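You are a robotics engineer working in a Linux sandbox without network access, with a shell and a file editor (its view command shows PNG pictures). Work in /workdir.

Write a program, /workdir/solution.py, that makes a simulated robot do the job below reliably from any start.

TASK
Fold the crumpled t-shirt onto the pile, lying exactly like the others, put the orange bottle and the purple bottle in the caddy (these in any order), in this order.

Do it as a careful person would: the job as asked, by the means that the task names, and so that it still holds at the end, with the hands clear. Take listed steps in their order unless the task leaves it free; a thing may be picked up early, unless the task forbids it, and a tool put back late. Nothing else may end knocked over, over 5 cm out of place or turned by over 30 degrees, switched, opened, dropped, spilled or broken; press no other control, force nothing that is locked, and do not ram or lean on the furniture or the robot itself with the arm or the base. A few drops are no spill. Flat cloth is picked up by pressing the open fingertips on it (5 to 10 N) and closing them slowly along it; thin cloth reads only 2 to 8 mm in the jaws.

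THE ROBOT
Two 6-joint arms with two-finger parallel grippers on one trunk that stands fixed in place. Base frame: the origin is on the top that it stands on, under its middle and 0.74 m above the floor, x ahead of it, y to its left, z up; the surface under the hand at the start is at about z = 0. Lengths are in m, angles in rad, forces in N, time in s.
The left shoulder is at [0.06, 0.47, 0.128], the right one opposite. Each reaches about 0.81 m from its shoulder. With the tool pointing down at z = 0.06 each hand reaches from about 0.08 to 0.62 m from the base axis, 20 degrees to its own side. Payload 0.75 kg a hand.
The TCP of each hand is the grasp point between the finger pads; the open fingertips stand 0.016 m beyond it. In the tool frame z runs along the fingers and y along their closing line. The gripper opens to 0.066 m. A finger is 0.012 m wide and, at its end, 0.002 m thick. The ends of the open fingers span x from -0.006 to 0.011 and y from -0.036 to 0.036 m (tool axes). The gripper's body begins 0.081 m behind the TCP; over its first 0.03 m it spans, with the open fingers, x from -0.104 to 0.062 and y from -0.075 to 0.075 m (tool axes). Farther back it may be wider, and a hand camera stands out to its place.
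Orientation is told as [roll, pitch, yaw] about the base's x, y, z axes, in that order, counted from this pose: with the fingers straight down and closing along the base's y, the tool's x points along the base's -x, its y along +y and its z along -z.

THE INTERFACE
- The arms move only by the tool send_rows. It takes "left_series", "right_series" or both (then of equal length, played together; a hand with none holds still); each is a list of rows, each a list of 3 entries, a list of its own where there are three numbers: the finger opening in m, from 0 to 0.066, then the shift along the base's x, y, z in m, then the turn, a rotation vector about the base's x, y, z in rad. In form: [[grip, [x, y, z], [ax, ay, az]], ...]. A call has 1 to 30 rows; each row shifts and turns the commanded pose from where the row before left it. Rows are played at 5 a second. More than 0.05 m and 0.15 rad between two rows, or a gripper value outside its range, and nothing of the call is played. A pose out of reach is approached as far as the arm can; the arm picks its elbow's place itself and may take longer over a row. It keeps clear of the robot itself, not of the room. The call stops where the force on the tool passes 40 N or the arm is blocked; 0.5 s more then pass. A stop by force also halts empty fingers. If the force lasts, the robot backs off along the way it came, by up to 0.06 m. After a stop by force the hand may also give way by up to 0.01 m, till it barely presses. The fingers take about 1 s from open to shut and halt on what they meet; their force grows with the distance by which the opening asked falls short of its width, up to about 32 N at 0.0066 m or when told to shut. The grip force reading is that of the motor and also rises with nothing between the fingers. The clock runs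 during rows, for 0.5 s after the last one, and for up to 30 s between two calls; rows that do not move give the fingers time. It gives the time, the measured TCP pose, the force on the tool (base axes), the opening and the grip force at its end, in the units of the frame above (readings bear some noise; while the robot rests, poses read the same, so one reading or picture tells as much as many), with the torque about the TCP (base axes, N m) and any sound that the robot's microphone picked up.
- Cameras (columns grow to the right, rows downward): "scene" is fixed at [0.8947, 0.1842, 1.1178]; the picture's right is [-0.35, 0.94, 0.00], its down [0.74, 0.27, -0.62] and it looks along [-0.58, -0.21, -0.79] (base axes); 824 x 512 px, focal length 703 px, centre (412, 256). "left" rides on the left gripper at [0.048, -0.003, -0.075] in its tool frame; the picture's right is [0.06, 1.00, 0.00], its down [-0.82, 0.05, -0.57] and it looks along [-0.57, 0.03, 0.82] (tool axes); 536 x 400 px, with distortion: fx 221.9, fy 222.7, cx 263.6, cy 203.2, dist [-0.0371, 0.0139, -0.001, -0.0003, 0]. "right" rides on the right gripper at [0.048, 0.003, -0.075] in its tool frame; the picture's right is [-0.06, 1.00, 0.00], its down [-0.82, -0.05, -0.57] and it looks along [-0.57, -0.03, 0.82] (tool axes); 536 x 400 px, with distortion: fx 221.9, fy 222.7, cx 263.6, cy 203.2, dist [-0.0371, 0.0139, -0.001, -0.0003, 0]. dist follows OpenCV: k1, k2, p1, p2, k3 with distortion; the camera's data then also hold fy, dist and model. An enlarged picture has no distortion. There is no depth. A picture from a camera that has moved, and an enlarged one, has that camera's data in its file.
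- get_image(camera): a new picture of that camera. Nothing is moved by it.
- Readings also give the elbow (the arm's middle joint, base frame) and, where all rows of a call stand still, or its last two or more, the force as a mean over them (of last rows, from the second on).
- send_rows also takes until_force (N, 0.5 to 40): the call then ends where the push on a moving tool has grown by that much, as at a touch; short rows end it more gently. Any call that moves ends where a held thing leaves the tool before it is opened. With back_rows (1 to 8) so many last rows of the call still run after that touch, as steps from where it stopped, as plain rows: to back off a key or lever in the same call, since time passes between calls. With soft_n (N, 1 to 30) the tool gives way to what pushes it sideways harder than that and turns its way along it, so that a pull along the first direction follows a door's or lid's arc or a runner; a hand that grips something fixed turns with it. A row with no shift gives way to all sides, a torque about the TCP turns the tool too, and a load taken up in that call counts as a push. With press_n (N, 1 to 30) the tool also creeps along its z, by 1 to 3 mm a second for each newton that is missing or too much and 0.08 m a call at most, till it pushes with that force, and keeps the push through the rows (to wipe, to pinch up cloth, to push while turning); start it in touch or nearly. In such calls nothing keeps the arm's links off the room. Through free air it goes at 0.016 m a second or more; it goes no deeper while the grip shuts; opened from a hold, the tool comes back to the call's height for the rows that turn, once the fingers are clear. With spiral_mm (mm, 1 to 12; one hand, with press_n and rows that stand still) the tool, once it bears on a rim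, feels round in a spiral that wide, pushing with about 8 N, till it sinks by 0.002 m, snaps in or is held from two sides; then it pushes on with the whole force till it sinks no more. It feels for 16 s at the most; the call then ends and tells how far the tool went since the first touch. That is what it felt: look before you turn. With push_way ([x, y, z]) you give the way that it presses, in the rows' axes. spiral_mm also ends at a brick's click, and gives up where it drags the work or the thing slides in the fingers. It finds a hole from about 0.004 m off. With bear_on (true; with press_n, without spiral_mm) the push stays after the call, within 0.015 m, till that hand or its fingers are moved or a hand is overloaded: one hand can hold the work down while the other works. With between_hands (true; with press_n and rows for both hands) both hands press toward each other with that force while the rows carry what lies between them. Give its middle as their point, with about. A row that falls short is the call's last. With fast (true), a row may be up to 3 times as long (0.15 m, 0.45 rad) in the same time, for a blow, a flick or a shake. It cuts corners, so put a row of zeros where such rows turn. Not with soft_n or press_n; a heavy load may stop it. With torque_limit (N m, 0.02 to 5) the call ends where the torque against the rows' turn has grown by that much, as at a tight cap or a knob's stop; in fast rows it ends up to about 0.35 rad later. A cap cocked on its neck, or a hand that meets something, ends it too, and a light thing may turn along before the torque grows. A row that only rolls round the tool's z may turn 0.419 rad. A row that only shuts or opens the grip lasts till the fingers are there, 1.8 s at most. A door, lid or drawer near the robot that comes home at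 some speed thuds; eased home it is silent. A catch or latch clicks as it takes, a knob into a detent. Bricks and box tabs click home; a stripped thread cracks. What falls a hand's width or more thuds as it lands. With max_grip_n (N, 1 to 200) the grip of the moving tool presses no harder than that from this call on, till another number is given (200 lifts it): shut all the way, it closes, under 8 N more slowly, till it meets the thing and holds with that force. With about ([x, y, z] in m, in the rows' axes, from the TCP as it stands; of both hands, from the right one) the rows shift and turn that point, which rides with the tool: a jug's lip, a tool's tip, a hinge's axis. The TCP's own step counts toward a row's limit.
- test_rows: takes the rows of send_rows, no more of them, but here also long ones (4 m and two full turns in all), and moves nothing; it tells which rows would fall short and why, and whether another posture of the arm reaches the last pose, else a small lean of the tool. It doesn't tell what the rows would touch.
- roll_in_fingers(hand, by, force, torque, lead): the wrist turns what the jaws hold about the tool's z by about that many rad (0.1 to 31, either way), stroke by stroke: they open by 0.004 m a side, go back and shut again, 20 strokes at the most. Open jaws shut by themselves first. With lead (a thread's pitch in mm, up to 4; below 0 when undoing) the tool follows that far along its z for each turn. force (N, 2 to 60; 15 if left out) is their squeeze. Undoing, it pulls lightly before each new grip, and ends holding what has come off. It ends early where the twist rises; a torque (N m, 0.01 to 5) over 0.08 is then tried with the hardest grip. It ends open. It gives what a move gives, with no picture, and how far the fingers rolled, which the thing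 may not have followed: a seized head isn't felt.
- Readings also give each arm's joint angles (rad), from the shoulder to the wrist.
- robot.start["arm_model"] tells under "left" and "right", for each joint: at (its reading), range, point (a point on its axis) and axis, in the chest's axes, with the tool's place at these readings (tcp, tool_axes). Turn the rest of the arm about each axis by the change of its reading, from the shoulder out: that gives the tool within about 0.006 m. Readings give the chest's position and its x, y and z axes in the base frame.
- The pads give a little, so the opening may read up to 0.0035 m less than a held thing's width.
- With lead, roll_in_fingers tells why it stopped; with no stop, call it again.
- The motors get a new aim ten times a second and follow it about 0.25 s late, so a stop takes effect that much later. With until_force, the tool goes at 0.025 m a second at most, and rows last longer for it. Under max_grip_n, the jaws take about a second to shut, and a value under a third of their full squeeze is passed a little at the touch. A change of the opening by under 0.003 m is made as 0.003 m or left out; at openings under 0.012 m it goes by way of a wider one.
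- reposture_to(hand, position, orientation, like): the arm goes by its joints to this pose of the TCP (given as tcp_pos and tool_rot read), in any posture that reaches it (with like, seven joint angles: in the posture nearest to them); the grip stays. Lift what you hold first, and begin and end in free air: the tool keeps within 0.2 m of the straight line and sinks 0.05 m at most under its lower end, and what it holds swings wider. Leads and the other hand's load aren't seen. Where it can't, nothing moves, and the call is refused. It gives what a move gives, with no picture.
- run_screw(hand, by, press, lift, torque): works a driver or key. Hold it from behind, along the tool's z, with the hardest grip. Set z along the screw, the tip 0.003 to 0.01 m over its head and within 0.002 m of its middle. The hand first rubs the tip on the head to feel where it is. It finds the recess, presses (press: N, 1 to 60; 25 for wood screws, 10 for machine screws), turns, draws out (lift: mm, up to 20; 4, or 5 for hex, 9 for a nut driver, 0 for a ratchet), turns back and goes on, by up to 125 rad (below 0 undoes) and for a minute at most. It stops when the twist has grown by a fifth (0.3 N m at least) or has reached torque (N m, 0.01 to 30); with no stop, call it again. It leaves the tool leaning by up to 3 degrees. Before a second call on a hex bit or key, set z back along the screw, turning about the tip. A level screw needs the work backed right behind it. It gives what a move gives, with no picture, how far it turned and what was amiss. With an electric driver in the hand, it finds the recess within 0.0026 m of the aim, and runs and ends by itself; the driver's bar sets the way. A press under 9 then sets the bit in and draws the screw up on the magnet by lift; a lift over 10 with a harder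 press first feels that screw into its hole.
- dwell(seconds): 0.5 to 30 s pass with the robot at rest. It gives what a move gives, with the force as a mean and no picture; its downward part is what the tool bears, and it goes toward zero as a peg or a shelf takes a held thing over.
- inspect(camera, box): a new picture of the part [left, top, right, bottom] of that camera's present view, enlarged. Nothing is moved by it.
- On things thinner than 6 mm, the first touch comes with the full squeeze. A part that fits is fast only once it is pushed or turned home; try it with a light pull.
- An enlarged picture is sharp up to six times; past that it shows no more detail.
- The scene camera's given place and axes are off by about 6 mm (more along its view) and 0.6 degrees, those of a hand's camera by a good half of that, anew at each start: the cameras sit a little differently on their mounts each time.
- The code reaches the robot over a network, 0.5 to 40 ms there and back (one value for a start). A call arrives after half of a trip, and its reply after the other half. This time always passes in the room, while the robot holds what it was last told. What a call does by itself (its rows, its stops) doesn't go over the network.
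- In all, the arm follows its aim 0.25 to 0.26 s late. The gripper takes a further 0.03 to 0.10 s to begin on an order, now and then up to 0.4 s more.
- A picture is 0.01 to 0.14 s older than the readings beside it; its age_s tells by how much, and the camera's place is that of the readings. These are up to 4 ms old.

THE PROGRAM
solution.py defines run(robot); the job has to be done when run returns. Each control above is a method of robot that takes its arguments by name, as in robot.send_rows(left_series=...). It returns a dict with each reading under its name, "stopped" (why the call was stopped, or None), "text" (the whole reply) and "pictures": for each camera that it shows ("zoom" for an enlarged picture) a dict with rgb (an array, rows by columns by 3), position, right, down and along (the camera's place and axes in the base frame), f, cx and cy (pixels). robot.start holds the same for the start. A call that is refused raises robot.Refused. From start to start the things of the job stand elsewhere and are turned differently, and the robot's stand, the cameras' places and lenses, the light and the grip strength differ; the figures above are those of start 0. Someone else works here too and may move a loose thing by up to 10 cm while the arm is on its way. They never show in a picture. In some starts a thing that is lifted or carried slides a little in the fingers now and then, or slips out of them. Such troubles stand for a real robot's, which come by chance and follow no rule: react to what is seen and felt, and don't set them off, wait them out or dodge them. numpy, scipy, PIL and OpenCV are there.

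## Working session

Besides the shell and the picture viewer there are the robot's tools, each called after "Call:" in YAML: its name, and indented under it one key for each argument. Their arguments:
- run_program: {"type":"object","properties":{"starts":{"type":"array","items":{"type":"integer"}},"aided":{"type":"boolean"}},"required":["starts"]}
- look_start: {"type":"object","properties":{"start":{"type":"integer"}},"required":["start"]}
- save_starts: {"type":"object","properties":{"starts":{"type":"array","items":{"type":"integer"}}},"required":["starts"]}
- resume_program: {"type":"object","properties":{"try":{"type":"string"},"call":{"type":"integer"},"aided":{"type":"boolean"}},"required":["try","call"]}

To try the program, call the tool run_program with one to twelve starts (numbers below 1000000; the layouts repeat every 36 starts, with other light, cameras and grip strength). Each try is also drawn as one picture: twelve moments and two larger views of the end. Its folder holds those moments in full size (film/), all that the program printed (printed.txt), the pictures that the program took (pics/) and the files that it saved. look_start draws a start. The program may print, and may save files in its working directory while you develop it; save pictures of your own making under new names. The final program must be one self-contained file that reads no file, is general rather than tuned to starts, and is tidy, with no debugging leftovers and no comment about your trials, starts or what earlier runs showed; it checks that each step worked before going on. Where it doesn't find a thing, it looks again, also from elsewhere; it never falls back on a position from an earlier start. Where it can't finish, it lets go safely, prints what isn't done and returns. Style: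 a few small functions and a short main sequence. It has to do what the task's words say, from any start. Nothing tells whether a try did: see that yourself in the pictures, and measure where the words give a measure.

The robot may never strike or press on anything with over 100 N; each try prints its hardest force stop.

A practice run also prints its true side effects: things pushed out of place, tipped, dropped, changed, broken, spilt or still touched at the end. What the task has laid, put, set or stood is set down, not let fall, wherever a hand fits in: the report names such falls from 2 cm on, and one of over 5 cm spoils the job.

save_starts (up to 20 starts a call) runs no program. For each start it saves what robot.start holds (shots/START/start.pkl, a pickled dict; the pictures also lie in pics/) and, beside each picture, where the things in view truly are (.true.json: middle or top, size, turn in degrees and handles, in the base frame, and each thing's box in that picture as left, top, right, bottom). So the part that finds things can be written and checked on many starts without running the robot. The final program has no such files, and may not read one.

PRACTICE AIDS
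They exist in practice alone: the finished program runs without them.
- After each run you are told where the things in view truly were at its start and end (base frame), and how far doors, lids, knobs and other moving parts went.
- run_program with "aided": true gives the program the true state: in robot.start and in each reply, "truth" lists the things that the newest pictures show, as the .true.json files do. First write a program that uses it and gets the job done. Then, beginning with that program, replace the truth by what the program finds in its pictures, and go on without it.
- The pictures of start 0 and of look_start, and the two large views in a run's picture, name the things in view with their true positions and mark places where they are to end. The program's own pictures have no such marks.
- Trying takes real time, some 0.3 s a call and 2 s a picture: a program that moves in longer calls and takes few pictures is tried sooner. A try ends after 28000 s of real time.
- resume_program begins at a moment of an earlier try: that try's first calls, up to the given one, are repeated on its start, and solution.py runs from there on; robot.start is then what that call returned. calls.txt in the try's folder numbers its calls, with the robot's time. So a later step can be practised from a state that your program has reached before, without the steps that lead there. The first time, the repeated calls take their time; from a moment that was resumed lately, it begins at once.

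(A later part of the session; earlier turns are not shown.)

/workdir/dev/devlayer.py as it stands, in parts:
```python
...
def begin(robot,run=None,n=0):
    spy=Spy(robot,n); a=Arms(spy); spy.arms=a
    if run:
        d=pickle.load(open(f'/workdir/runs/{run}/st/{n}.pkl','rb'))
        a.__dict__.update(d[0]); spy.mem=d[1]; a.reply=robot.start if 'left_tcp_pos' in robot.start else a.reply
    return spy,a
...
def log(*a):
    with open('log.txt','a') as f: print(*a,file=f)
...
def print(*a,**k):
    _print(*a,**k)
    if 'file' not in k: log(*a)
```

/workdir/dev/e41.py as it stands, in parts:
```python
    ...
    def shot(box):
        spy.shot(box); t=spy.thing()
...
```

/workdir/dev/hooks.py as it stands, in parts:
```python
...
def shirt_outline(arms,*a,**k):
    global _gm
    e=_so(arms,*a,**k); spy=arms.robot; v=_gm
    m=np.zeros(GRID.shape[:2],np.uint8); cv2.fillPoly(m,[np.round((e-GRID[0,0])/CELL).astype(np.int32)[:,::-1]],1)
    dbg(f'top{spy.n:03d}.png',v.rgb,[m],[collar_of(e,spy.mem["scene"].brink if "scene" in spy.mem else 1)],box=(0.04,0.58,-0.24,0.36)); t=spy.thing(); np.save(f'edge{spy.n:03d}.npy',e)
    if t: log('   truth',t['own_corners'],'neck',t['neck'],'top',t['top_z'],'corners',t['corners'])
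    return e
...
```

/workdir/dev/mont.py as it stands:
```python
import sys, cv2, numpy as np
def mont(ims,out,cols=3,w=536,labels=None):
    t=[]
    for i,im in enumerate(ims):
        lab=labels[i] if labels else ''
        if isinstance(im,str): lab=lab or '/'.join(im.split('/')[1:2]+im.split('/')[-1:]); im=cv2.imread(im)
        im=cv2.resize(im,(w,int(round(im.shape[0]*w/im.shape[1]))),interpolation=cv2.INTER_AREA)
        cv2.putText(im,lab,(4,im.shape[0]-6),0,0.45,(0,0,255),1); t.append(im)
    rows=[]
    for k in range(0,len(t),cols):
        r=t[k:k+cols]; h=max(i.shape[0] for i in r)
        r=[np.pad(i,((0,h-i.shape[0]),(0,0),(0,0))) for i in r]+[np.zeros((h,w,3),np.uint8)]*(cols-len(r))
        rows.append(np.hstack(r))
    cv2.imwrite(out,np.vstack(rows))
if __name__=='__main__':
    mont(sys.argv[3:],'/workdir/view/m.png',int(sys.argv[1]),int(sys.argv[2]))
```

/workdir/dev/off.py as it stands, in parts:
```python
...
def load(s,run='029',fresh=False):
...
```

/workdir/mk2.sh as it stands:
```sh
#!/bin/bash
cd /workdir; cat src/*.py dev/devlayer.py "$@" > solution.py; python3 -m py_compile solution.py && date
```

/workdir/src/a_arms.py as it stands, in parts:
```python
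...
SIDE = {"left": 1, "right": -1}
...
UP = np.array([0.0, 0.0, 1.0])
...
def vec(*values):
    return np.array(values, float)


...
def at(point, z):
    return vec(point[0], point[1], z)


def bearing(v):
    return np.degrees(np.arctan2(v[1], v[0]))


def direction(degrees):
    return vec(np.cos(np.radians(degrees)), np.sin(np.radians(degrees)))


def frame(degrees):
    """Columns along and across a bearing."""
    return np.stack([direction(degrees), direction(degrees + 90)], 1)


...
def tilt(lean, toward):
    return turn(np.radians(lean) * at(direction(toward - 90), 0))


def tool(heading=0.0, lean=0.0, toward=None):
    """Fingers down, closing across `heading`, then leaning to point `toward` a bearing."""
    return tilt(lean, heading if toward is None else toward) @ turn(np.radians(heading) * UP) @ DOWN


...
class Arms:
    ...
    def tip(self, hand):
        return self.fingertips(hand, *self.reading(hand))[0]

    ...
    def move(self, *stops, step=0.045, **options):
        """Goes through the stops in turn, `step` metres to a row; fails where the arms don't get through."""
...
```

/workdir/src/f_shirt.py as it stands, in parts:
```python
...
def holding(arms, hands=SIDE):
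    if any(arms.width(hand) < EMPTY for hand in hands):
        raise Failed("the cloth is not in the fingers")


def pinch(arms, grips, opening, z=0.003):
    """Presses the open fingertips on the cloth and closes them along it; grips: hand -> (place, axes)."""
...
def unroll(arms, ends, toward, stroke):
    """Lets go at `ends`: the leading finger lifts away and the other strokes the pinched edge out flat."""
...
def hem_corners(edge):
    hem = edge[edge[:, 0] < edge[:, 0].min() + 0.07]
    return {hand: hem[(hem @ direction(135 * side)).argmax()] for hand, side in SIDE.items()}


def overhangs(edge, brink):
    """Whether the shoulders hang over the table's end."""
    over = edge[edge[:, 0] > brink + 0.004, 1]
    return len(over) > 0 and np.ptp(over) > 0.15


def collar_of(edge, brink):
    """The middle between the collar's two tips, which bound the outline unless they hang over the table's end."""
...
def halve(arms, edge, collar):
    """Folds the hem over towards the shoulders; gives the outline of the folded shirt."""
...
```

View /workdir/view/m.png

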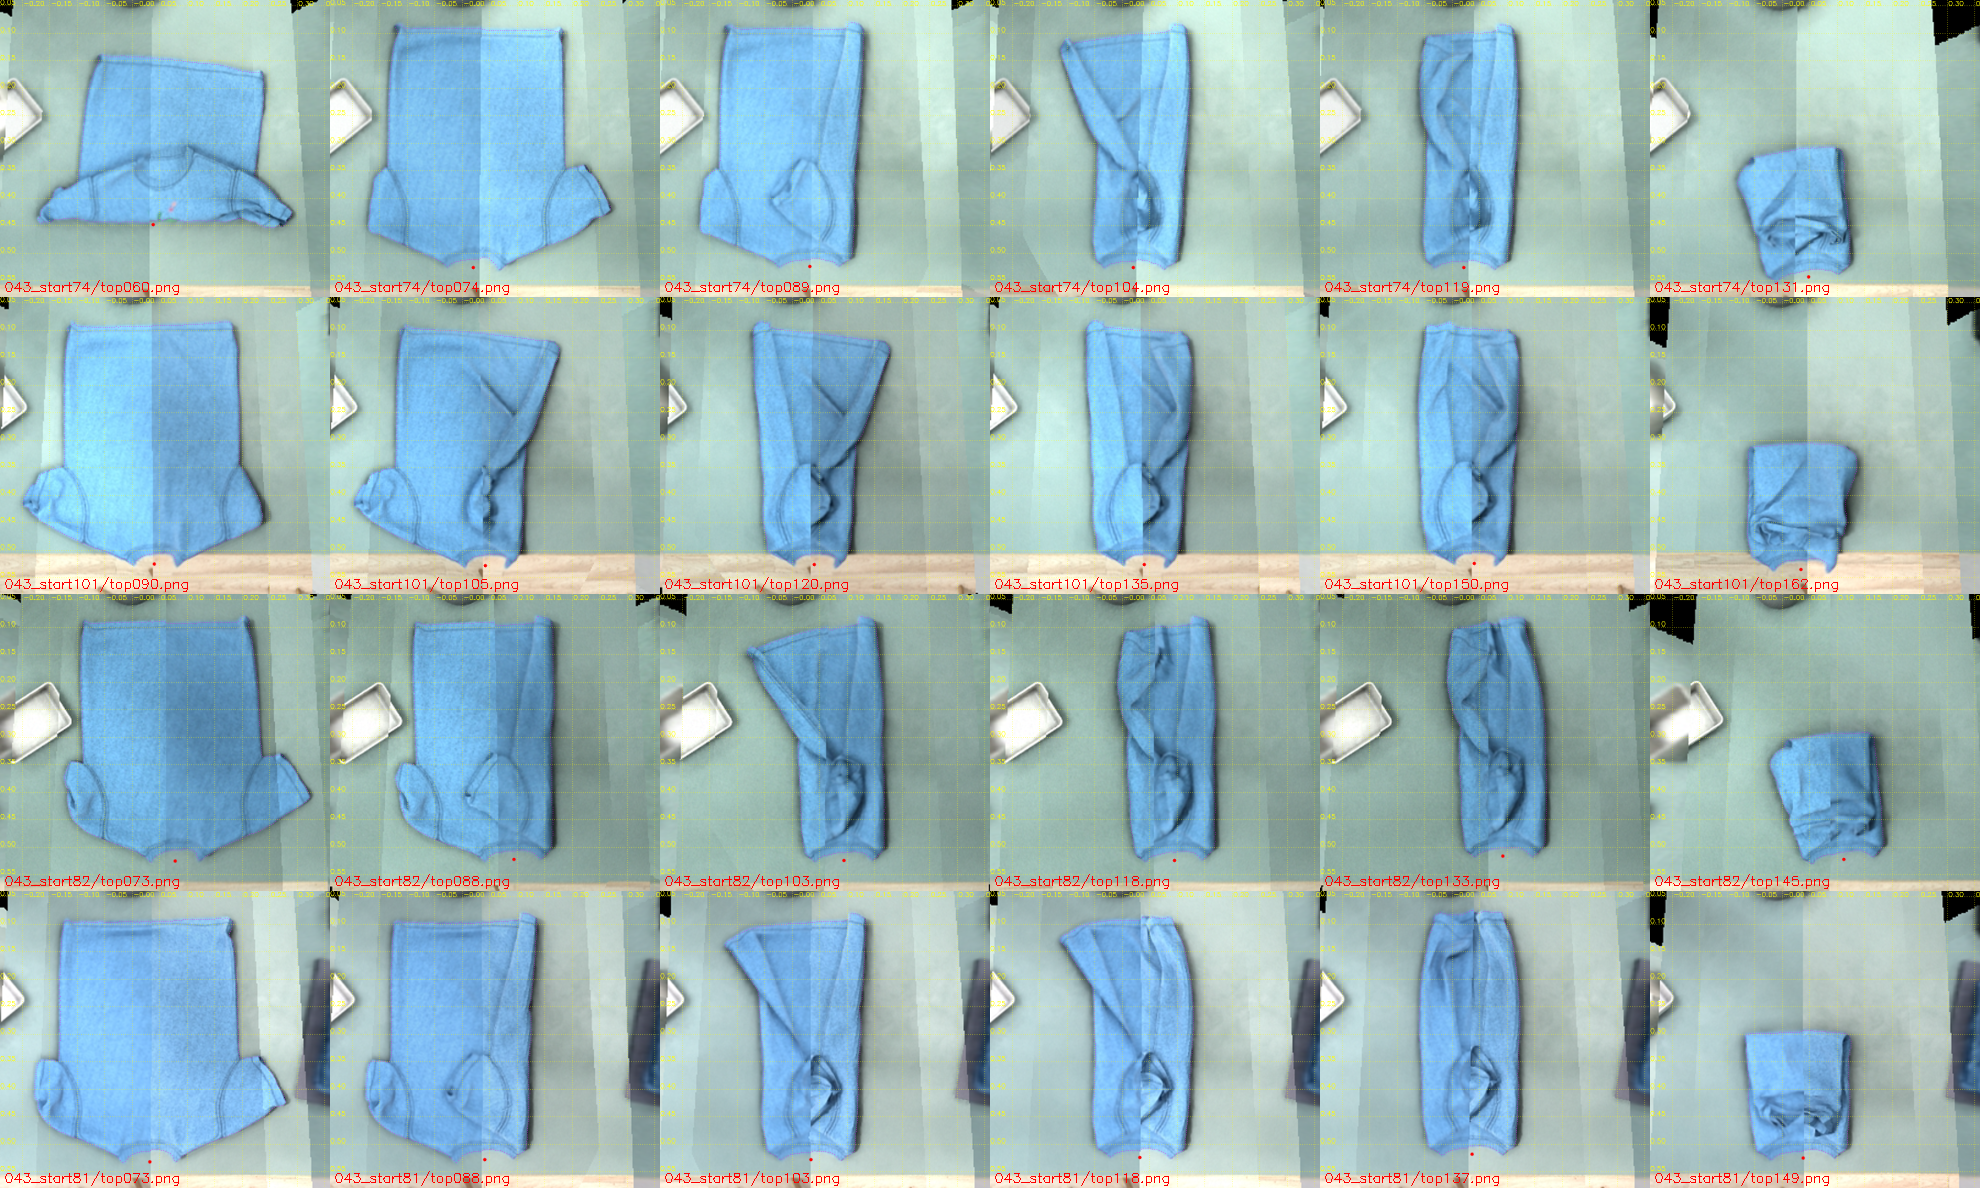

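```bash
cd /workdir; cp -r src /tmp/src_043; cat > dev/e44.py <<'EOF'
def fold_side(arms, edge, collar, axes, near):
    side, far = SIDE[near], "left" if near == "right" else "right"
    along, across = ((edge - collar) @ axes).T
    hem = np.percentile(along, 3)
    grips, ends, rises, aims = {}, {}, {}, {}
    for hand, line, inset, width, rise, z in ((near, -0.125, 0.012, 0.21, 0.09, 0.022), (far, hem + (0.03 if near == "right" else 0.016), 0.006 if near == "right" else 0.01, 0.165, 0.05, 0.013)):
        out = (side * across[abs(along - line) < 0.008]).max() - inset
        grips[hand], ends[hand] = collar + axes @ vec(line, side * out), at(collar + axes @ vec(line, side * (width - out)), z)
        rises[hand] = rise
        aims[hand] = tool(bearing(axes[:, 0]))
    if near == "left":
        aims[far] = tool(90, 20)
    log("fold", near, grips, ends)
    pinch(arms, {hand: (grips[hand], aims[hand]) for hand in SIDE}, 0.036)
    starts = {hand: arms.tip(hand) for hand in SIDE}
    arms.move(*[{hand: (starts[hand] + (ends[hand] + 0.012 * UP - starts[hand]) * (1 - np.cos(angle)) / 2 + UP * np.sin(angle) * rises[hand],) for hand in SIDE}
                for angle in np.radians([25, 50, 75, 90, 90, 110, 135, 160, 180])], step=0.025)
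    holding(arms)
    arms.robot.shot((300,250,620,512))
    toward = bearing(axes[:, 1] * -side)
    if near == "right":
        unroll(arms, ends, toward, 0.04)
    else:
        ahead = at(direction(toward), 0)
        ax = tilt(22, toward) @ arms.aim[near]
        def stop(along, rise):
            return {near: (ends[near] + ahead * (0.02 + along) + UP * (0.011 + rise), ax, 0.06), far: (ends[far] + ahead * along + UP * rise, None, 0.03)}
        arms.move({hand: (ends[hand],) for hand in ends}, dict.fromkeys(ends, (None, None, 0.016)))
        arms.move(stop(0, 0), stop(0.04, 0.002), step=0.01)
        arms.move(stop(0.05, 0.1))
def run(robot):
    spy,arms=begin(robot,'043_start74',74); sc=spy.mem['scene']
    edge=np.load('/workdir/runs/043_start74/edge074.npy')
    foot, collar = sum(hem_corners(edge).values()) / 2, collar_of(edge, sc.brink)
    for near in ("right","left"):
        fold_side(arms, edge, collar, frame(bearing(collar - foot)), near)
        edge = shirt_outline(arms, vec(0.31, sc.lane))
        collar = collar if overhangs(edge, sc.brink) else collar_of(edge, sc.brink)
    edge = halve(arms, edge, collar)
EOF
./mk2.sh dev/hooks.py dev/e44.py; sed -n 70,78p runs/043_start74/calls.txt; python3 - <<'EOF'
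import pickle
s=pickle.load(open('/workdir/shots/0/start.pkl','rb'))
for j in s['arm_model']['left']['joints'] if 'joints' in s['arm_model']['left'] else []: print(j['range'])
EOF
```

```text
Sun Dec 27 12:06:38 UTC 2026
70 103.1 s get_image
71 103.2 s get_image
72 104.3 s send_rows
73 104.4 s get_image
74 104.4 s get_image
75 106.9 s send_rows
76 110.7 s send_rows
77 111.8 s send_rows
78 113.8 s send_rows
```

Call:
resume_program:
  try: "043_start74"
  call: 74
  aided: true

```text
start 74: the program ran to its end; ended at 172 s after 42 calls; force stops 0; side effects: none; picture: runs/044_start74/film.png
truly, at the start (base frame, m): painting t-shirt middle [0.261, 0.126, 0.032], its own corners (two of the hem, then the upper outer ends) [[0.34, 0.133, 0.001], [0.268, 0.122, 0.001], [0.207, 0.223, 0.001], [0.319, 0.051, 0.001]], the middle of its top edge [0.175, 0.145, 0.005], 21% lying open; orange bottle middle [0.436, -0.185, 0.044], turned 84.0 degrees; paint caddy top [0.263, -0.24, 0.004], turned -50.0 degrees; purple bottle middle [0.408, -0.296, 0.044], turned 133.0 degrees; caddy middle [0.263, -0.24, 0.02], turned -50.0 degrees
truly, at the end (base frame, m): painting t-shirt middle [0.39, 0.022, 0.016], its own corners (two of the hem, then the upper outer ends) [[0.414, 0.01, 0.057], [0.421, 0.097, 0.022], [0.44, -0.027, 0.015], [0.441, -0.003, 0.013]], the middle of its top edge [0.511, 0.069, 0.002], 26% lying open; orange bottle middle [0.492, -0.354, 0.044], turned 84.0 degrees; paint caddy top [0.263, -0.24, 0.004], turned -50.0 degrees; purple bottle middle [0.408, -0.296, 0.044], turned 133.0 degrees; caddy middle [0.263, -0.24, 0.02], turned -50.0 degrees; folded t-shirt middle [0.313, 0.516, 0.039], turned 101.0 degrees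; folded t-shirt middle [0.304, 0.507, 0.018], turned 99.0 degrees; shirt board middle [0.31, 0.513, 0.004], turned 100.0 degrees
```

```bash
cd /workdir; ls runs/044_start74 runs/044_start74/pics | tr '\n' ' '; python3 dev/mont.py 3 560 runs/044_start74/top*.png runs/044_start74/pics/*zoom*.png; cut -c1-200 runs/044_start74/log.txt | grep -v look
```

```text
runs/044_start74: calls.txt edge089.npy edge104.npy edge116.npy film film.png log.txt pics printed.txt solution.py st top089.png top104.png top116.png  runs/044_start74/pics: 091_right.json 091_right.png 098_zoom.json 098_zoom.png 105_left.json 105_left.png 106_right.json 106_right.png 108_left.json 108_left.png 109_right.json 109_right.png 115_zoom.json 115_zoom.png 122_left.json 122_left.png 123_right.json 123_right.png 125_left.json 125_left.png 126_right.json 126_right.png 136_left.json 136_left.png 137_right.json 137_right.png 139_left.json 139_left.png 140_right.json 140_right.png fold right {'right': array([ 0.397, -0.154]), 'left': array([ 0.117, -0.12 ])} {'right': array([ 0.4  , -0.012,  0.022]), 'left': array([0.12 , 0.011, 0.013])}
[75] fold_side.pinch:837 t=108.5 w=7 | l [ 116 -121   14] F[ 1 -1  2] g0.0354 | r [ 397 -152   20] F[1 2 2] g0.0363 
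[76] fold_side.pinch:838 t=109.5 w=14 | l [ 116 -119    4] F[ 1 -7  9] g0.0356 | r [ 398 -154    5] F[0 1 2] g0.0363 
[77] fold_side.pinch:839 t=112.0 w=40 | l [ 117 -120    3] F[ 0 -3 10] g0.0024 | r [ 399 -150    3] F[1 2 8] g0.0033 
[78] run.fold_side:1220 t=115.6 w=80 | l [122  12  17] F[ 0 -3 -2] g0.0024 | r [400 -18  31] F[0 2 1] g0.0031 
   truth own [[0.094, 0.004, 0.02], [0.088, 0.173, 0.002], [0.417, 0.259, 0.014], [0.412, -0.048, 0.023]] neck [0.506, 0.021, 0.002] top 0.06 corners [[0.502, -0.055, 0.01], [0.409, 0.268, 0.011], [0.
[80] fold_side.unroll:856 t=116.8 w=96 | l [120  13  10] F[ 0 -6  0] g0.0165 | r [400 -12  21] F[1 2 2] g0.0161 
[81] fold_side.unroll:857 t=119.0 w=116 | l [119  71  26] F[ 0 -6 -1] g0.0596 | r [400  45  29] F[-6 -7  0] g0.0603 
[82] fold_side.unroll:858 t=120.1 w=123 | l [122  81 120] F[ 0 -1 -3] g0.0598 | r [403  60 123] F[-2 -4 -4] g0.0603 
   truth [[0.094, 0.055, 0.016], [0.088, 0.175, 0.002], [0.417, 0.26, 0.014], [0.416, -0.014, 0.023]] neck [0.508, 0.027, 0.002] top 0.056 corners [[0.507, -0.043, 0.003], [0.41, 0.268, 0.011], [0.088
fold left {'left': array([0.406, 0.252]), 'right': array([0.102, 0.16 ])} {'left': array([ 0.399, -0.001,  0.022]), 'right': array([0.1  , 0.062, 0.013])}
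[90] fold_side.pinch:837 t=129.5 w=138 | l [409 249  20] F[1 0 2] g0.0352 | r [103 162  18] F[0 1 1] g0.0361 
[91] fold_side.pinch:838 t=130.6 w=145 | l [405 254   4] F[ 1 -1  2] g0.0352 | r [103 161   7] F[-1  0  5] g0.0361 
[92] fold_side.pinch:839 t=136.8 w=193 | l [407 251   2] F[ 1 -2  8] g0.0022 | r [112 163   7] F[ 2  4 10] g0.0055 
[93] run.fold_side:1220 t=141.0 w=224 | l [399   5  29] F[-1  1  2] g0.002 | r [96 59 14] F[1 5 1] g0.0031 
   truth own [[0.081, 0.023, 0.016], [0.092, 0.069, 0.012], [0.409, 0.009, 0.039], [0.408, -0.002, 0.013]] neck [0.495, 0.052, 0.002] top 0.051 corners [[0.504, -0.019, 0.004], [0.503, 0.107, 0.003], 
[95] run.fold_side:1232 t=142.2 w=243 | l [398   1  18] F[-3  5  0] g0.0161 | r [96 61 12] F[1 5 3] g0.0161 
[96] run.fold_side:1233 t=144.3 w=266 | l [398 -61  34] F[-6  7  0] g0.0603 | r [97 24 13] F[1 7 0] g0.0306 
[97] run.fold_side:1234 t=145.5 w=276 | l [400 -73 113] F[ 1 -1 -2] g0.0603 | r [ 98   9 106] F[ 1  0 -3] g0.0306 
   truth [[0.09, -0.012, 0.016], [0.087, 0.038, 0.008], [0.409, -0.036, 0.025], [0.414, -0.01, 0.015]] neck [0.498, 0.047, 0.002] top 0.038 corners [[0.507, -0.028, 0.01], [0.481, 0.119, 0.013], [0.07
[105] halve.pinch:837 t=153.6 w=293 | l [111  36  25] F[ 0 -1  1] g0.0405 | r [112 -92  24] F[0 1 2] g0.04 
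[106] halve.pinch:838 t=154.7 w=302 | l [109  34   6] F[ 0 -1  2] g0.0405 | r [108 -94   9] F[1 1 2] g0.04 
[107] halve.pinch:839 t=160.9 w=352 | l [107  33   4] F[-1  2 10] g0.0037 | r [108 -94   5] F[1 1 4] g0.0031 
[108] halve.carry_over:864 t=165.4 w=407 | l [414  95  21] F[-4  3  1] g0.0037 | r [458 -32  21] F[-7 -5  0] g0.0031 
[109] run.halve:1001 t=166.9 w=423 | l [419  89  27] F[-1  3  2] g0.0398 | r [459 -31  21] F[-2 -2  1] g0.0398 
   truth [[0.414, 0.01, 0.057], [0.421, 0.097, 0.022], [0.44, -0.027, 0.015], [0.441, -0.003, 0.013]] neck [0.511, 0.069, 0.002] top 0.062 corners [[0.534, -0.004, 0.01], [0.48, 0.138, 0.01], [0.267, 
```

View /workdir/view/m.png

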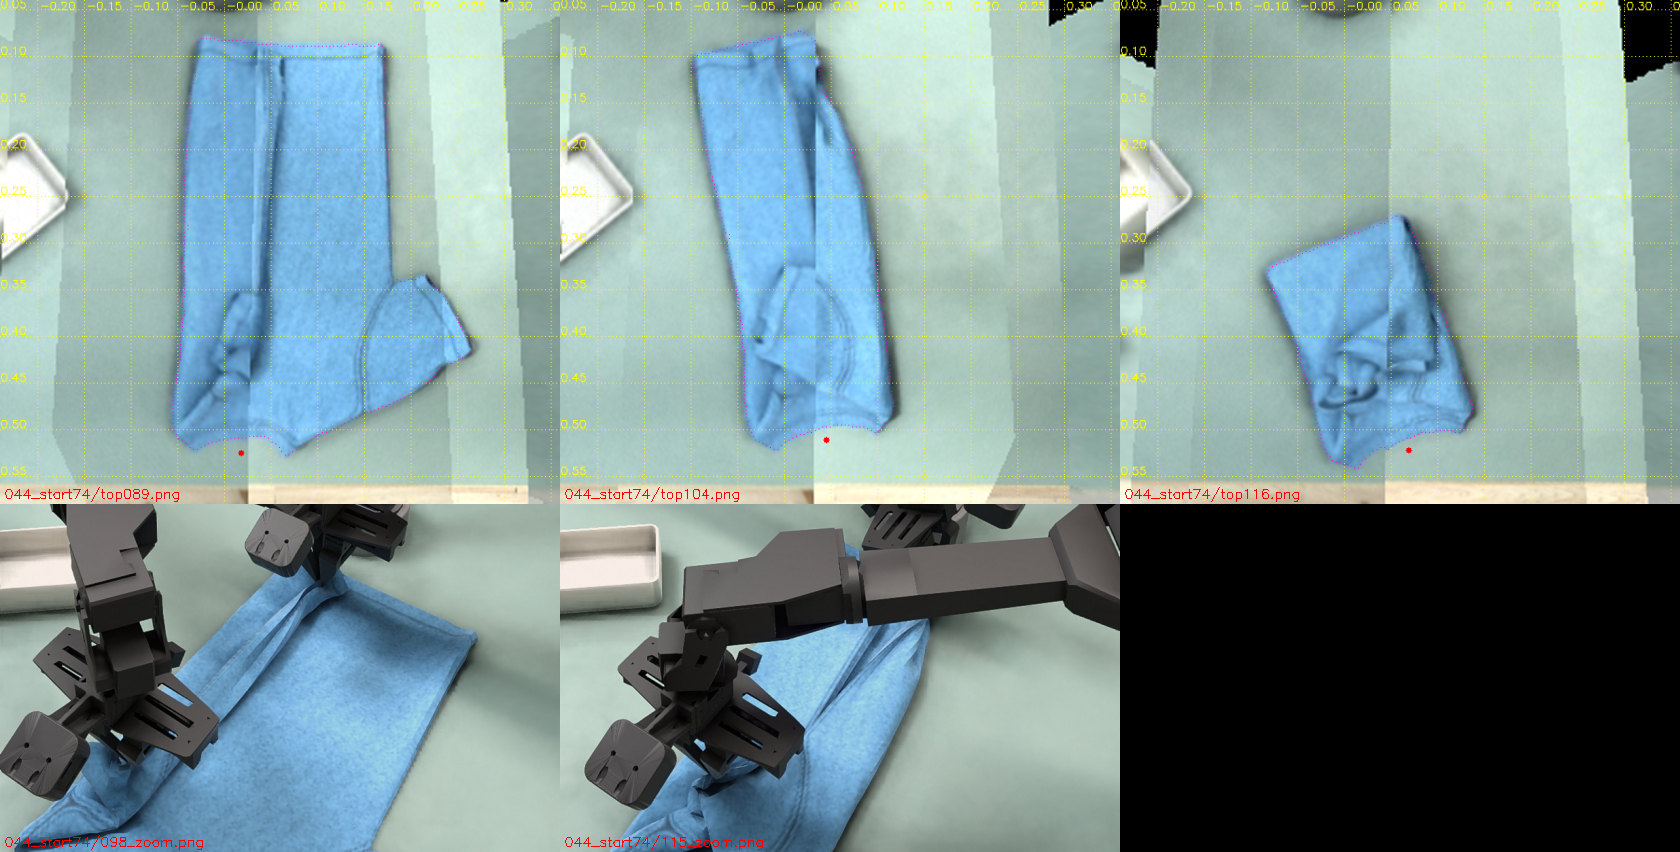

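```bash
cd /workdir; cat > dev/e45.py <<'EOF'
def fold_side(arms, edge, collar, axes, near):
    side, far = SIDE[near], "left" if near == "right" else "right"
    along, across = ((edge - collar) @ axes).T
    hem = np.percentile(along, 3)
    outward = bearing(axes[:, 1] * side)
    grips, ends, rises = {}, {}, {near: 0.09, far: 0.05}
    for hand, line, inset, width, z in ((near, -0.125, 0.012, 0.19, 0.026), (far, hem + 0.016, 0.01, 0.15, 0.013)):
        out = (side * across[abs(along - line) < 0.008]).max() - inset
        grips[hand], ends[hand] = collar + axes @ vec(line, side * out), at(collar + axes @ vec(line, side * (width - out)), z)
    aims = {near: tool(bearing(axes[:, 0])), far: tool(outward, 10)}
    log("fold", near, grips, ends)
    pinch(arms, {hand: (grips[hand], aims[hand]) for hand in SIDE}, 0.036)
    starts = {hand: arms.tip(hand) for hand in SIDE}
    arms.move(*[{hand: (starts[hand] + (ends[hand] + 0.008 * UP - starts[hand]) * (1 - np.cos(angle)) / 2 + UP * np.sin(angle) * rises[hand],
                        aims[hand] if hand == near else tool(outward, 25 + 8 * angle)) for hand in SIDE}
                for angle in np.radians([25, 50, 75, 90, 90, 110, 135, 160, 180])], step=0.025)
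    holding(arms)
    arms.robot.shot((300,250,620,512))
    ahead = at(direction(outward + 180), 0)
    ax = tilt(22, outward + 180) @ arms.aim[near]
    arms.move({hand: (ends[hand],) for hand in ends}, dict.fromkeys(ends, (None, None, 0.016)))
    arms.move({near: (ends[near] + ahead * 0.02 + UP * 0.014, ax, 0.06), far: (ends[far] + UP * 0.004, None, 0.04)},
              {near: (ends[near] + ahead * 0.05 + UP * 0.02,), far: (ends[far] + ahead * 0.025 + UP * 0.025,)}, step=0.01)
    arms.move({hand: (ends[hand] + ahead * 0.06 + UP * 0.11,) for hand in SIDE})
def run(robot):
    spy,arms=begin(robot,'043_start74',74); sc=spy.mem['scene']
    edge=np.load('/workdir/runs/043_start74/edge074.npy')
    foot, collar = sum(hem_corners(edge).values()) / 2, collar_of(edge, sc.brink)
    for near in ("right","left"):
        fold_side(arms, edge, collar, frame(bearing(collar - foot)), near)
        edge = shirt_outline(arms, vec(0.31, sc.lane))
        collar = collar if overhangs(edge, sc.brink) else collar_of(edge, sc.brink)
    edge = halve(arms, edge, collar)
EOF
./mk2.sh dev/hooks.py dev/e45.py
```

```text
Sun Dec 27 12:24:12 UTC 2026
```

Call:
resume_program:
  try: "043_start74"
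  call: 74
  aided: true

```text
start 74: the program crashed; ended at 138 s after 22 calls; force stops 1, the hardest at 48 N; side effects: paint shirt is still touched; picture: runs/045_start74/film.png
truly, at the start (base frame, m): painting t-shirt middle [0.261, 0.126, 0.032], its own corners (two of the hem, then the upper outer ends) [[0.34, 0.133, 0.001], [0.268, 0.122, 0.001], [0.207, 0.223, 0.001], [0.319, 0.051, 0.001]], the middle of its top edge [0.175, 0.145, 0.005], 21% lying open; orange bottle middle [0.436, -0.185, 0.044], turned 84.0 degrees; paint caddy top [0.263, -0.24, 0.004], turned -50.0 degrees; purple bottle middle [0.408, -0.296, 0.044], turned 133.0 degrees; caddy middle [0.263, -0.24, 0.02], turned -50.0 degrees
truly, at the end (base frame, m): painting t-shirt middle [0.287, 0.033, 0.01], its own corners (two of the hem, then the upper outer ends) [[0.087, -0.019, 0.018], [0.078, 0.047, 0.028], [0.393, -0.01, 0.026], [0.423, 0.032, 0.012]], the middle of its top edge [0.483, 0.04, 0.002], 40% lying open; orange bottle middle [0.492, -0.354, 0.044], turned 84.0 degrees; paint caddy top [0.263, -0.24, 0.004], turned -50.0 degrees; purple bottle middle [0.408, -0.296, 0.044], turned 133.0 degrees; caddy middle [0.263, -0.24, 0.02], turned -50.0 degrees
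Traceback (most recent call last):
  File "solution.py", line 1234, in run
    fold_side(arms, edge, collar, frame(bearing(collar - foot)), near)
    ~~~~~~~~~^^^^^^^^^^^^^^^^^^^^^^^^^^^^^^^^^^^^^^^^^^^^^^^^^^^^^^^^^
  File "solution.py", line 1226, in fold_side
    arms.move({near: (ends[near] + ahead * 0.02 + UP * 0.014, ax, 0.06), far: (ends[far] + UP * 0.004, None, 0.04)},
    ~~~~~~~~~^^^^^^^^^^^^^^^^^^^^^^^^^^^^^^^^^^^^^^^^^^^^^^^^^^^^^^^^^^^^^^^^^^^^^^^^^^^^^^^^^^^^^^^^^^^^^^^^^^^^^^^
  File "solution.py", line 178, in move
    raise Failed(f"a move was cut short ({self.reply['stopped']})")
<run_path>.Failed: a move was cut short (stopped in row 2 (right hand): the force on the tool passed its limit at 48 N (the readings are from after the stop) (hand on the robot's body); the commanded pose is now the measured one)
```

```bash
cd /workdir; python3 dev/mont.py 3 560 runs/045_start74/top*.png runs/045_start74/pics/*zoom*.png; cut -c1-200 runs/045_start74/log.txt | grep -v 'look\|pinch'
```

```text
fold right {'right': array([ 0.397, -0.154]), 'left': array([ 0.103, -0.11 ])} {'right': array([0.401, 0.008, 0.026]), 'left': array([0.106, 0.017, 0.013])}
[78] run.fold_side:1218 t=114.9 w=64 | l [102   1  42] F[ 2 -5 -1] g0.0031 | r [398 -12  68] F[-6 -6  0] g0.0031 {'left hand out of reach, approached as far as the arm can': "row 14 (row 14: the arm c
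   truth own [[0.086, -0.001, 0.053], [0.099, 0.194, 0.003], [0.425, 0.258, 0.014], [0.415, -0.035, 0.031]] neck [0.501, 0.013, 0.002] top 0.084 corners [[0.418, 0.267, 0.011], [0.093, 0.191, 0.012], 
[80] run.fold_side:1225 t=115.7 w=72 | l [103   3  40] F[ 2 -4 -2] g0.0031 | r [399  -1  49] F[-2 -4  1] g0.0031 {'left hand out of reach, approached as far as the arm can': "row 1 (row 1: the arm can
[81] run.fold_side:1226 t=117.9 w=86 | l [105  43  38] F[ 0 -4 -3] g0.0396 | r [404  55  41] F[-6 -7 -1] g0.0601 
[82] run.fold_side:1228 t=119.1 w=93 | l [107  79 121] F[ 0 -1 -1] g0.0396 | r [403  70 115] F[ 1  1 -2] g0.0601 
   truth [[0.103, -0.005, 0.015], [0.098, 0.195, 0.003], [0.425, 0.257, 0.014], [0.438, 0.014, 0.019]] neck [0.501, 0.014, 0.002] top 0.039 corners [[0.418, 0.266, 0.011], [0.092, 0.192, 0.012], [0.07
fold left {'left': array([0.407, 0.248]), 'right': array([0.102, 0.182])} {'left': array([ 0.389, -0.038,  0.026]), 'right': array([0.092, 0.025, 0.013])}
[93] run.fold_side:1218 t=136.2 w=169 | l [389 -28  26] F[-3  4  1] g0.0018 | r [87 31 31] F[ 1 -3 16] g0.0022 
   truth own [[0.089, -0.02, 0.019], [0.083, 0.046, 0.03], [0.39, -0.011, 0.04], [0.424, 0.031, 0.012]] neck [0.483, 0.041, 0.002] top 0.048 corners [[0.486, -0.029, 0.006], [0.481, 0.109, 0.009], [0.
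[95] run.fold_side:1225 t=137.4 w=178 | l [390 -38  24] F[-5  9  0] g0.0156 | r [87 31 27] F[  1 -16  32] g0.0163 
[96] run.fold_side:1226 t=138.4 w=185 | l [387 -41  21] F[-5  7  0] g0.0451 | r [93 31 28] F[ 2 -8  7] g0.0304 {'stopped': "stopped in row 2 (right hand): the force on the tool passed its limit at 48 
```

View /workdir/view/m.png

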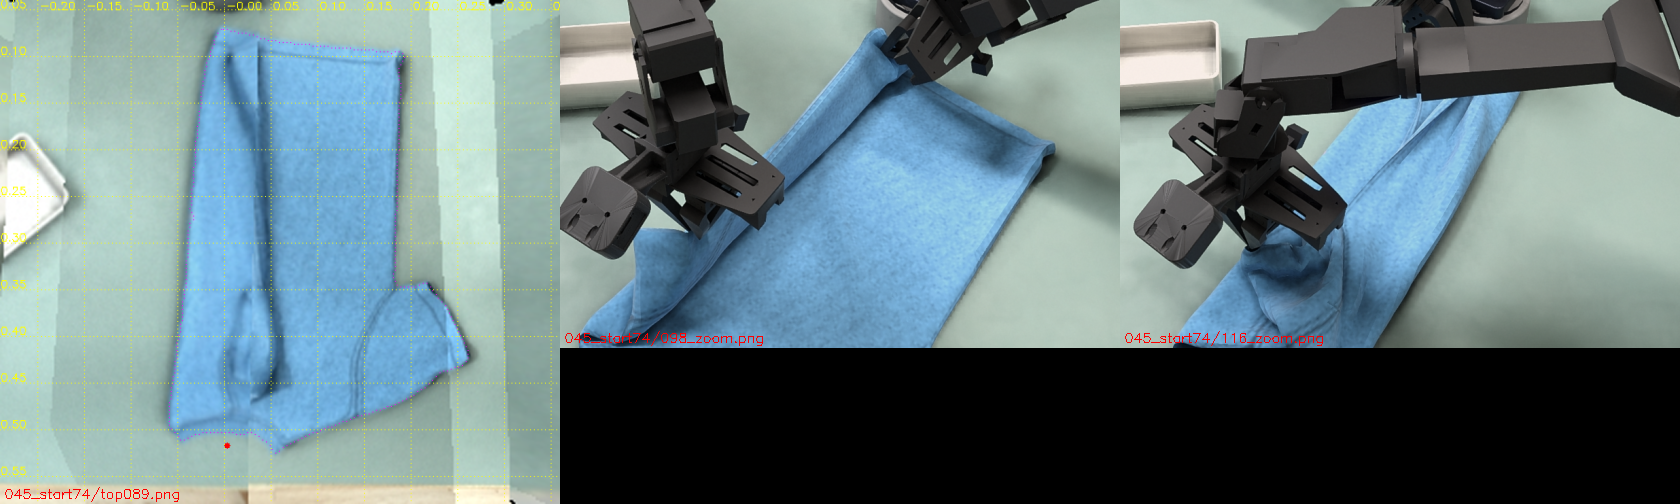

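```bash
cd /workdir; cat > dev/e46.py <<'EOF'
def fold_side(arms, edge, collar, axes, near):
    side, far = SIDE[near], "left" if near == "right" else "right"
    along, across = ((edge - collar) @ axes).T
    hem = np.percentile(along, 3)
    outward = bearing(axes[:, 1] * side)
    grips, ends, rises = {}, {}, {near: 0.09, far: 0.04}
    for hand, line, inset, width, z in ((near, -0.125, 0.012, 0.205, 0.026), (far, hem + 0.06, 0.006 if near == "right" else 0.01, 0.165, 0.015)):
        out = (side * across[abs(along - line) < 0.008]).max() - inset
        grips[hand], ends[hand] = collar + axes @ vec(line, side * out), at(collar + axes @ vec(line, side * (width - out)), z)
    aims = {near: tool(bearing(axes[:, 0])), far: tool(bearing(axes[:, 0])) if near == "right" else tool(outward, 15)}
    log("fold", near, grips, ends)
    pinch(arms, {hand: (grips[hand], aims[hand]) for hand in SIDE}, 0.036)
    starts = {hand: arms.tip(hand) for hand in SIDE}
    arms.move(*[{hand: (starts[hand] + (ends[hand] + 0.008 * UP - starts[hand]) * (1 - np.cos(angle)) / 2 + UP * np.sin(angle) * rises[hand],) for hand in SIDE}
                for angle in np.radians([25, 50, 75, 90, 90, 110, 135, 160, 180])], step=0.025)
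    holding(arms)
    arms.robot.shot((300,250,620,512))
    ahead = at(direction(outward + 180), 0)
    ax = tilt(22, outward + 180) @ arms.aim[near]
    arms.move({hand: (ends[hand],) for hand in ends}, dict.fromkeys(ends, (None, None, 0.016)))
    arms.move({near: (ends[near] + ahead * 0.02 + UP * 0.014, ax, 0.06), far: (ends[far] + UP * 0.008 + ahead * 0.012, None, 0.04)},
              {near: (ends[near] + ahead * 0.05 + UP * 0.02,), far: (ends[far] + ahead * 0.035 + UP * 0.02,)}, step=0.01)
    arms.move({hand: (ends[hand] + ahead * 0.06 + UP * 0.11,) for hand in SIDE})
def run(robot):
    spy,arms=begin(robot,'043_start74',74); sc=spy.mem['scene']
    edge=np.load('/workdir/runs/043_start74/edge074.npy')
    foot, collar = sum(hem_corners(edge).values()) / 2, collar_of(edge, sc.brink)
    for near in ("right","left"):
        fold_side(arms, edge, collar, frame(bearing(collar - foot)), near)
        edge = shirt_outline(arms, vec(0.31, sc.lane))
        collar = collar if overhangs(edge, sc.brink) else collar_of(edge, sc.brink)
    edge = halve(arms, edge, collar)
EOF
./mk2.sh dev/hooks.py dev/e46.py
```

```text
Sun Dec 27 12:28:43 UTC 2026
```

Call:
resume_program:
  try: "043_start74"
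  call: 74
  aided: true

```text
start 74: the program ran to its end; ended at 203 s after 64 calls; force stops 0; side effects: none; picture: runs/046_start74/film.png
truly, at the start (base frame, m): painting t-shirt middle [0.261, 0.126, 0.032], its own corners (two of the hem, then the upper outer ends) [[0.34, 0.133, 0.001], [0.268, 0.122, 0.001], [0.207, 0.223, 0.001], [0.319, 0.051, 0.001]], the middle of its top edge [0.175, 0.145, 0.005], 21% lying open; orange bottle middle [0.436, -0.185, 0.044], turned 84.0 degrees; paint caddy top [0.263, -0.24, 0.004], turned -50.0 degrees; purple bottle middle [0.408, -0.296, 0.044], turned 133.0 degrees; caddy middle [0.263, -0.24, 0.02], turned -50.0 degrees
truly, at the end (base frame, m): painting t-shirt middle [0.376, 0.036, 0.018], its own corners (two of the hem, then the upper outer ends) [[0.355, 0.007, 0.037], [0.375, 0.113, 0.043], [0.416, -0.021, 0.024], [0.395, -0.003, 0.012]], the middle of its top edge [0.506, 0.056, 0.002], 25% lying open; orange bottle middle [0.492, -0.354, 0.044], turned 84.0 degrees; paint caddy top [0.263, -0.24, 0.004], turned -50.0 degrees; purple bottle middle [0.408, -0.296, 0.044], turned 133.0 degrees; caddy middle [0.263, -0.24, 0.02], turned -50.0 degrees; folded t-shirt middle [0.313, 0.516, 0.039], turned 101.0 degrees; folded t-shirt middle [0.304, 0.507, 0.018], turned 99.0 degrees; shirt board middle [0.31, 0.513, 0.004], turned 100.0 degrees
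Looking again: the cloth can't be pinched up
```

```bash
cd /workdir; python3 dev/mont.py 3 560 runs/046_start74/top*.png runs/046_start74/pics/*zoom*.png; cut -c1-170 runs/046_start74/log.txt | grep -v 'look\|pinch'
```

```text
fold right {'right': array([ 0.397, -0.154]), 'left': array([ 0.147, -0.124])} {'right': array([ 0.4  , -0.007,  0.026]), 'left': array([0.15 , 0.014, 0.015])}
[78] run.fold_side:1218 t=115.4 w=89 | l [150  16  17] F[ 1 -6  0] g0.0022 | r [400 -12  27] F[0 0 2] g0.0031 
   truth own [[0.094, 0.003, 0.023], [0.09, 0.175, 0.002], [0.418, 0.259, 0.014], [0.402, -0.041, 0.018]] neck [0.507, 0.02, 0.002] top 0.055 corners [[0.501, -0.056, 0.0
[80] run.fold_side:1224 t=116.6 w=108 | l [150  15  13] F[ 1 -6 -2] g0.0163 | r [400  -9  22] F[-6 -9  0] g0.0161 
[81] run.fold_side:1225 t=118.8 w=136 | l [150  49  36] F[ 1 -6 -1] g0.0396 | r [401  43  45] F[-6 -7 -1] g0.0603 
[82] run.fold_side:1227 t=120.0 w=153 | l [152  73 125] F[ 0  0 -2] g0.0396 | r [402  54 129] F[-4 -5 -3] g0.0603 
   truth [[0.093, 0.023, 0.023], [0.09, 0.175, 0.002], [0.418, 0.259, 0.014], [0.391, -0.019, 0.018]] neck [0.507, 0.02, 0.002] top 0.053 corners [[0.502, -0.056, 0.01], 
fold left {'left': array([0.409, 0.25 ]), 'right': array([0.151, 0.162])} {'left': array([ 0.397, -0.016,  0.026]), 'right': array([0.146, 0.055, 0.015])}
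[93] run.fold_side:1218 t=138.5 w=314 | l [396  -6  27] F[-2  2  2] g0.0026 | r [145  53  10] F[1 6 4] g0.0031 
   truth own [[0.082, 0.014, 0.023], [0.103, 0.075, 0.017], [0.406, 0.002, 0.04], [0.38, -0.012, 0.009]] neck [0.495, 0.043, 0.002] top 0.045 corners [[0.496, -0.033, 0.0
[95] run.fold_side:1224 t=139.7 w=335 | l [396 -15  23] F[-5  8  1] g0.0156 | r [146  53  11] F[1 5 1] g0.0158 
[96] run.fold_side:1225 t=141.6 w=363 | l [394 -67  44] F[-5  7 -1] g0.0598 | r [145  20  33] F[ 1  7 -1] g0.0396 
[97] run.fold_side:1227 t=142.8 w=376 | l [396 -76 117] F[ 1 -1 -2] g0.0598 | r [141  -4 121] F[-1  0 -3] g0.0396 
   truth [[0.08, 0.009, 0.019], [0.084, 0.053, 0.018], [0.399, -0.032, 0.035], [0.379, -0.011, 0.012]] neck [0.495, 0.044, 0.002] top 0.042 corners [[0.497, -0.033, 0.01]
[117] __exit__.trying:209 t=173.9 w=675 | l [115  56   8] F[ 2  0 10] g0.0042 | r [109 -72  33] F[ 0  0 -3] g0.0 
[118] trying.let_go:196 t=175.1 w=693 | l [115  57   8] F[0 1 8] g0.0037 
[119] trying.let_go:199 t=176.6 w=715 | l [107  56   8] F[-2  2  8] g0.0658 | r [110 -71  34] F[ 1  2 -2] g0.066 
[120] let_go.rise:185 t=178.2 w=729 | l [112  60 151] F[ 0  0 -2] g0.066 | r [109 -66 166] F[ 0  0 -3] g0.066 
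   truth [[0.071, 0.02, 0.021], [0.078, 0.048, 0.013], [0.379, -0.028, 0.036], [0.365, -0.008, 0.013]] neck [0.479, 0.047, 0.002] top 0.042 corners [[0.482, -0.029, 0.009
[130] halve.carry_over:864 t=196.8 w=921 | l [416 104  20] F[-3  2  0] g0.0015 | r [423 -32  25] F[-5 -4  0] g0.0024 
[131] run.halve:1001 t=198.3 w=951 | l [428  96  26] F[-2  2  0] g0.0396 | r [425 -31  25] F[-4 -3  0] g0.0403 
   truth [[0.355, 0.007, 0.037], [0.375, 0.113, 0.043], [0.416, -0.021, 0.024], [0.395, -0.003, 0.012]] neck [0.506, 0.056, 0.002] top 0.07 corners [[0.512, -0.02, 0.009]
```

View /workdir/view/m.png

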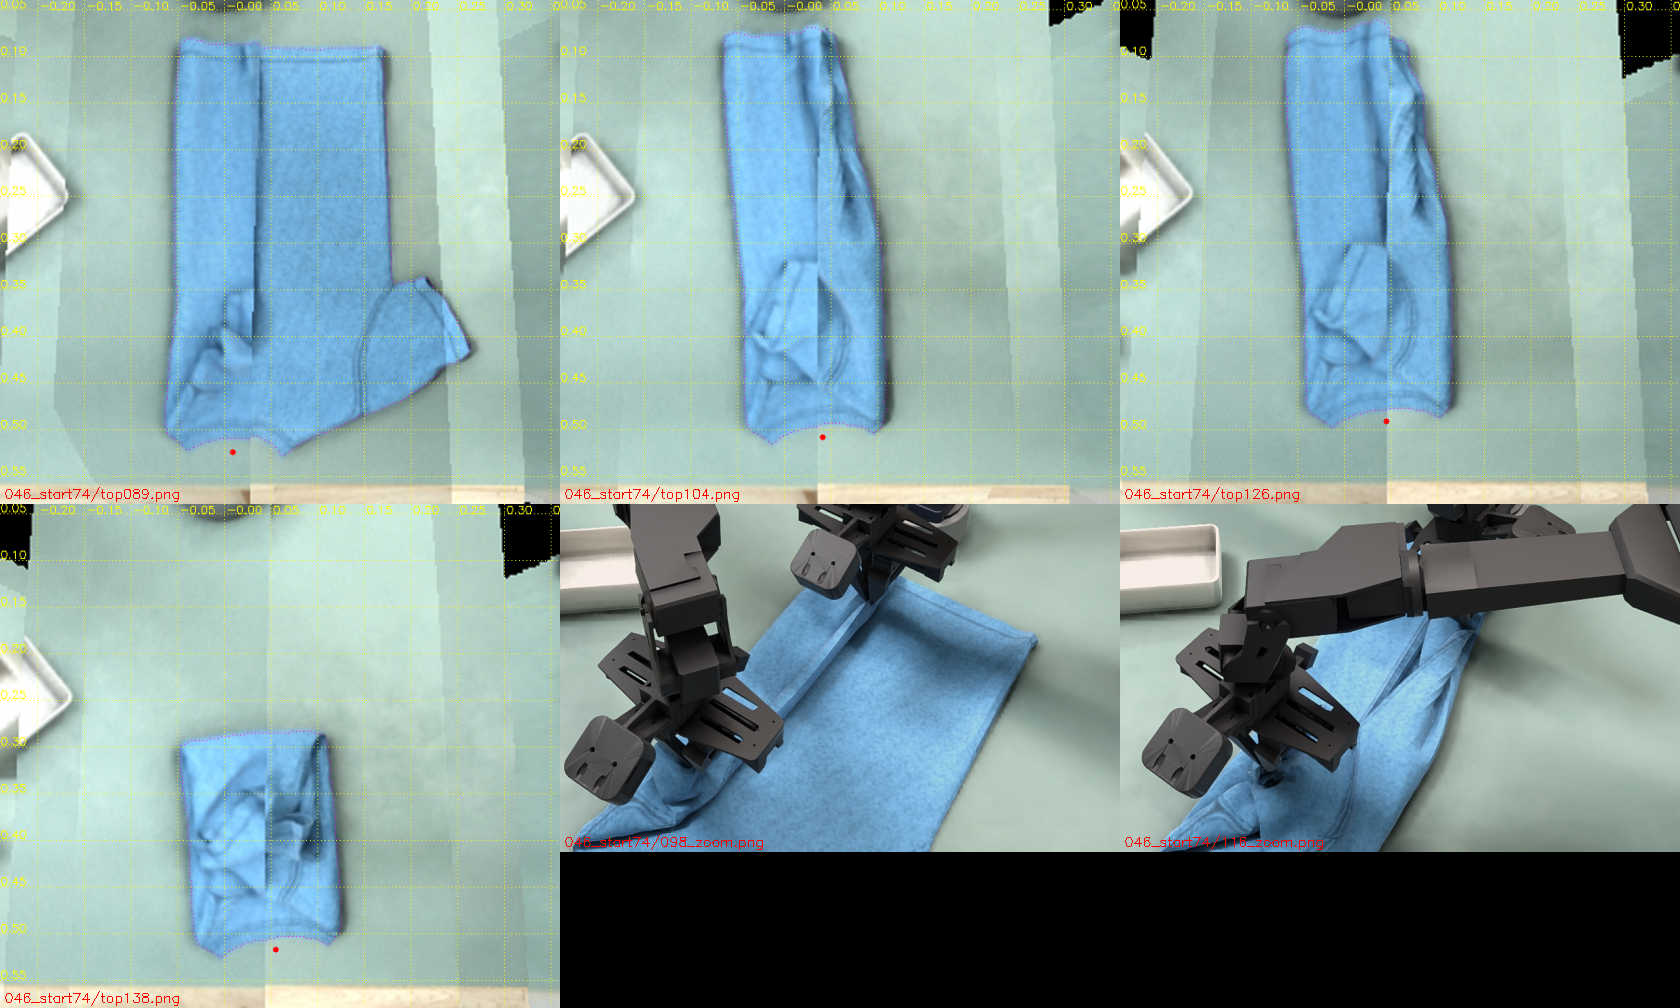

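```bash
cd /workdir; sed -e 's/(near, -0.125, 0.012, 0.205, 0.026), (far, hem + 0.06, 0.006 if near == "right" else 0.01, 0.165, 0.015)/(near, -0.125, 0.012, 0.225, 0.026), (far, hem + 0.06, 0.007, 0.2, 0.015)/' -e 's/ if near == "right" else tool(outward, 15)}/}/' -e 's/^    edge = halve.*//' dev/e46.py > dev/e47.py; ./mk2.sh dev/hooks.py dev/e47.py
```

```text
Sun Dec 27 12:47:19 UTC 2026
```

Call:
resume_program:
  try: "043_start74"
  call: 74
  aided: true

```text
start 74: the program ran to its end; ended at 147 s after 30 calls; force stops 0; side effects: none; picture: runs/047_start74/film.png
truly, at the start (base frame, m): painting t-shirt middle [0.261, 0.126, 0.032], its own corners (two of the hem, then the upper outer ends) [[0.34, 0.133, 0.001], [0.268, 0.122, 0.001], [0.207, 0.223, 0.001], [0.319, 0.051, 0.001]], the middle of its top edge [0.175, 0.145, 0.005], 21% lying open; orange bottle middle [0.436, -0.185, 0.044], turned 84.0 degrees; paint caddy top [0.263, -0.24, 0.004], turned -50.0 degrees; purple bottle middle [0.408, -0.296, 0.044], turned 133.0 degrees; caddy middle [0.263, -0.24, 0.02], turned -50.0 degrees
truly, at the end (base frame, m): painting t-shirt middle [0.303, 0.031, 0.008], its own corners (two of the hem, then the upper outer ends) [[0.083, 0.007, 0.013], [0.08, 0.1, 0.02], [0.399, -0.009, 0.041], [0.415, -0.038, 0.012]], the middle of its top edge [0.501, 0.033, 0.002], 53% lying open; orange bottle middle [0.492, -0.354, 0.044], turned 84.0 degrees; paint caddy top [0.263, -0.24, 0.004], turned -50.0 degrees; purple bottle middle [0.408, -0.296, 0.044], turned 133.0 degrees; caddy middle [0.263, -0.24, 0.02], turned -50.0 degrees; folded t-shirt middle [0.313, 0.516, 0.039], turned 101.0 degrees; folded t-shirt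 middle [0.304, 0.507, 0.018], turned 99.0 degrees; shirt board middle [0.31, 0.513, 0.004], turned 100.0 degrees
```

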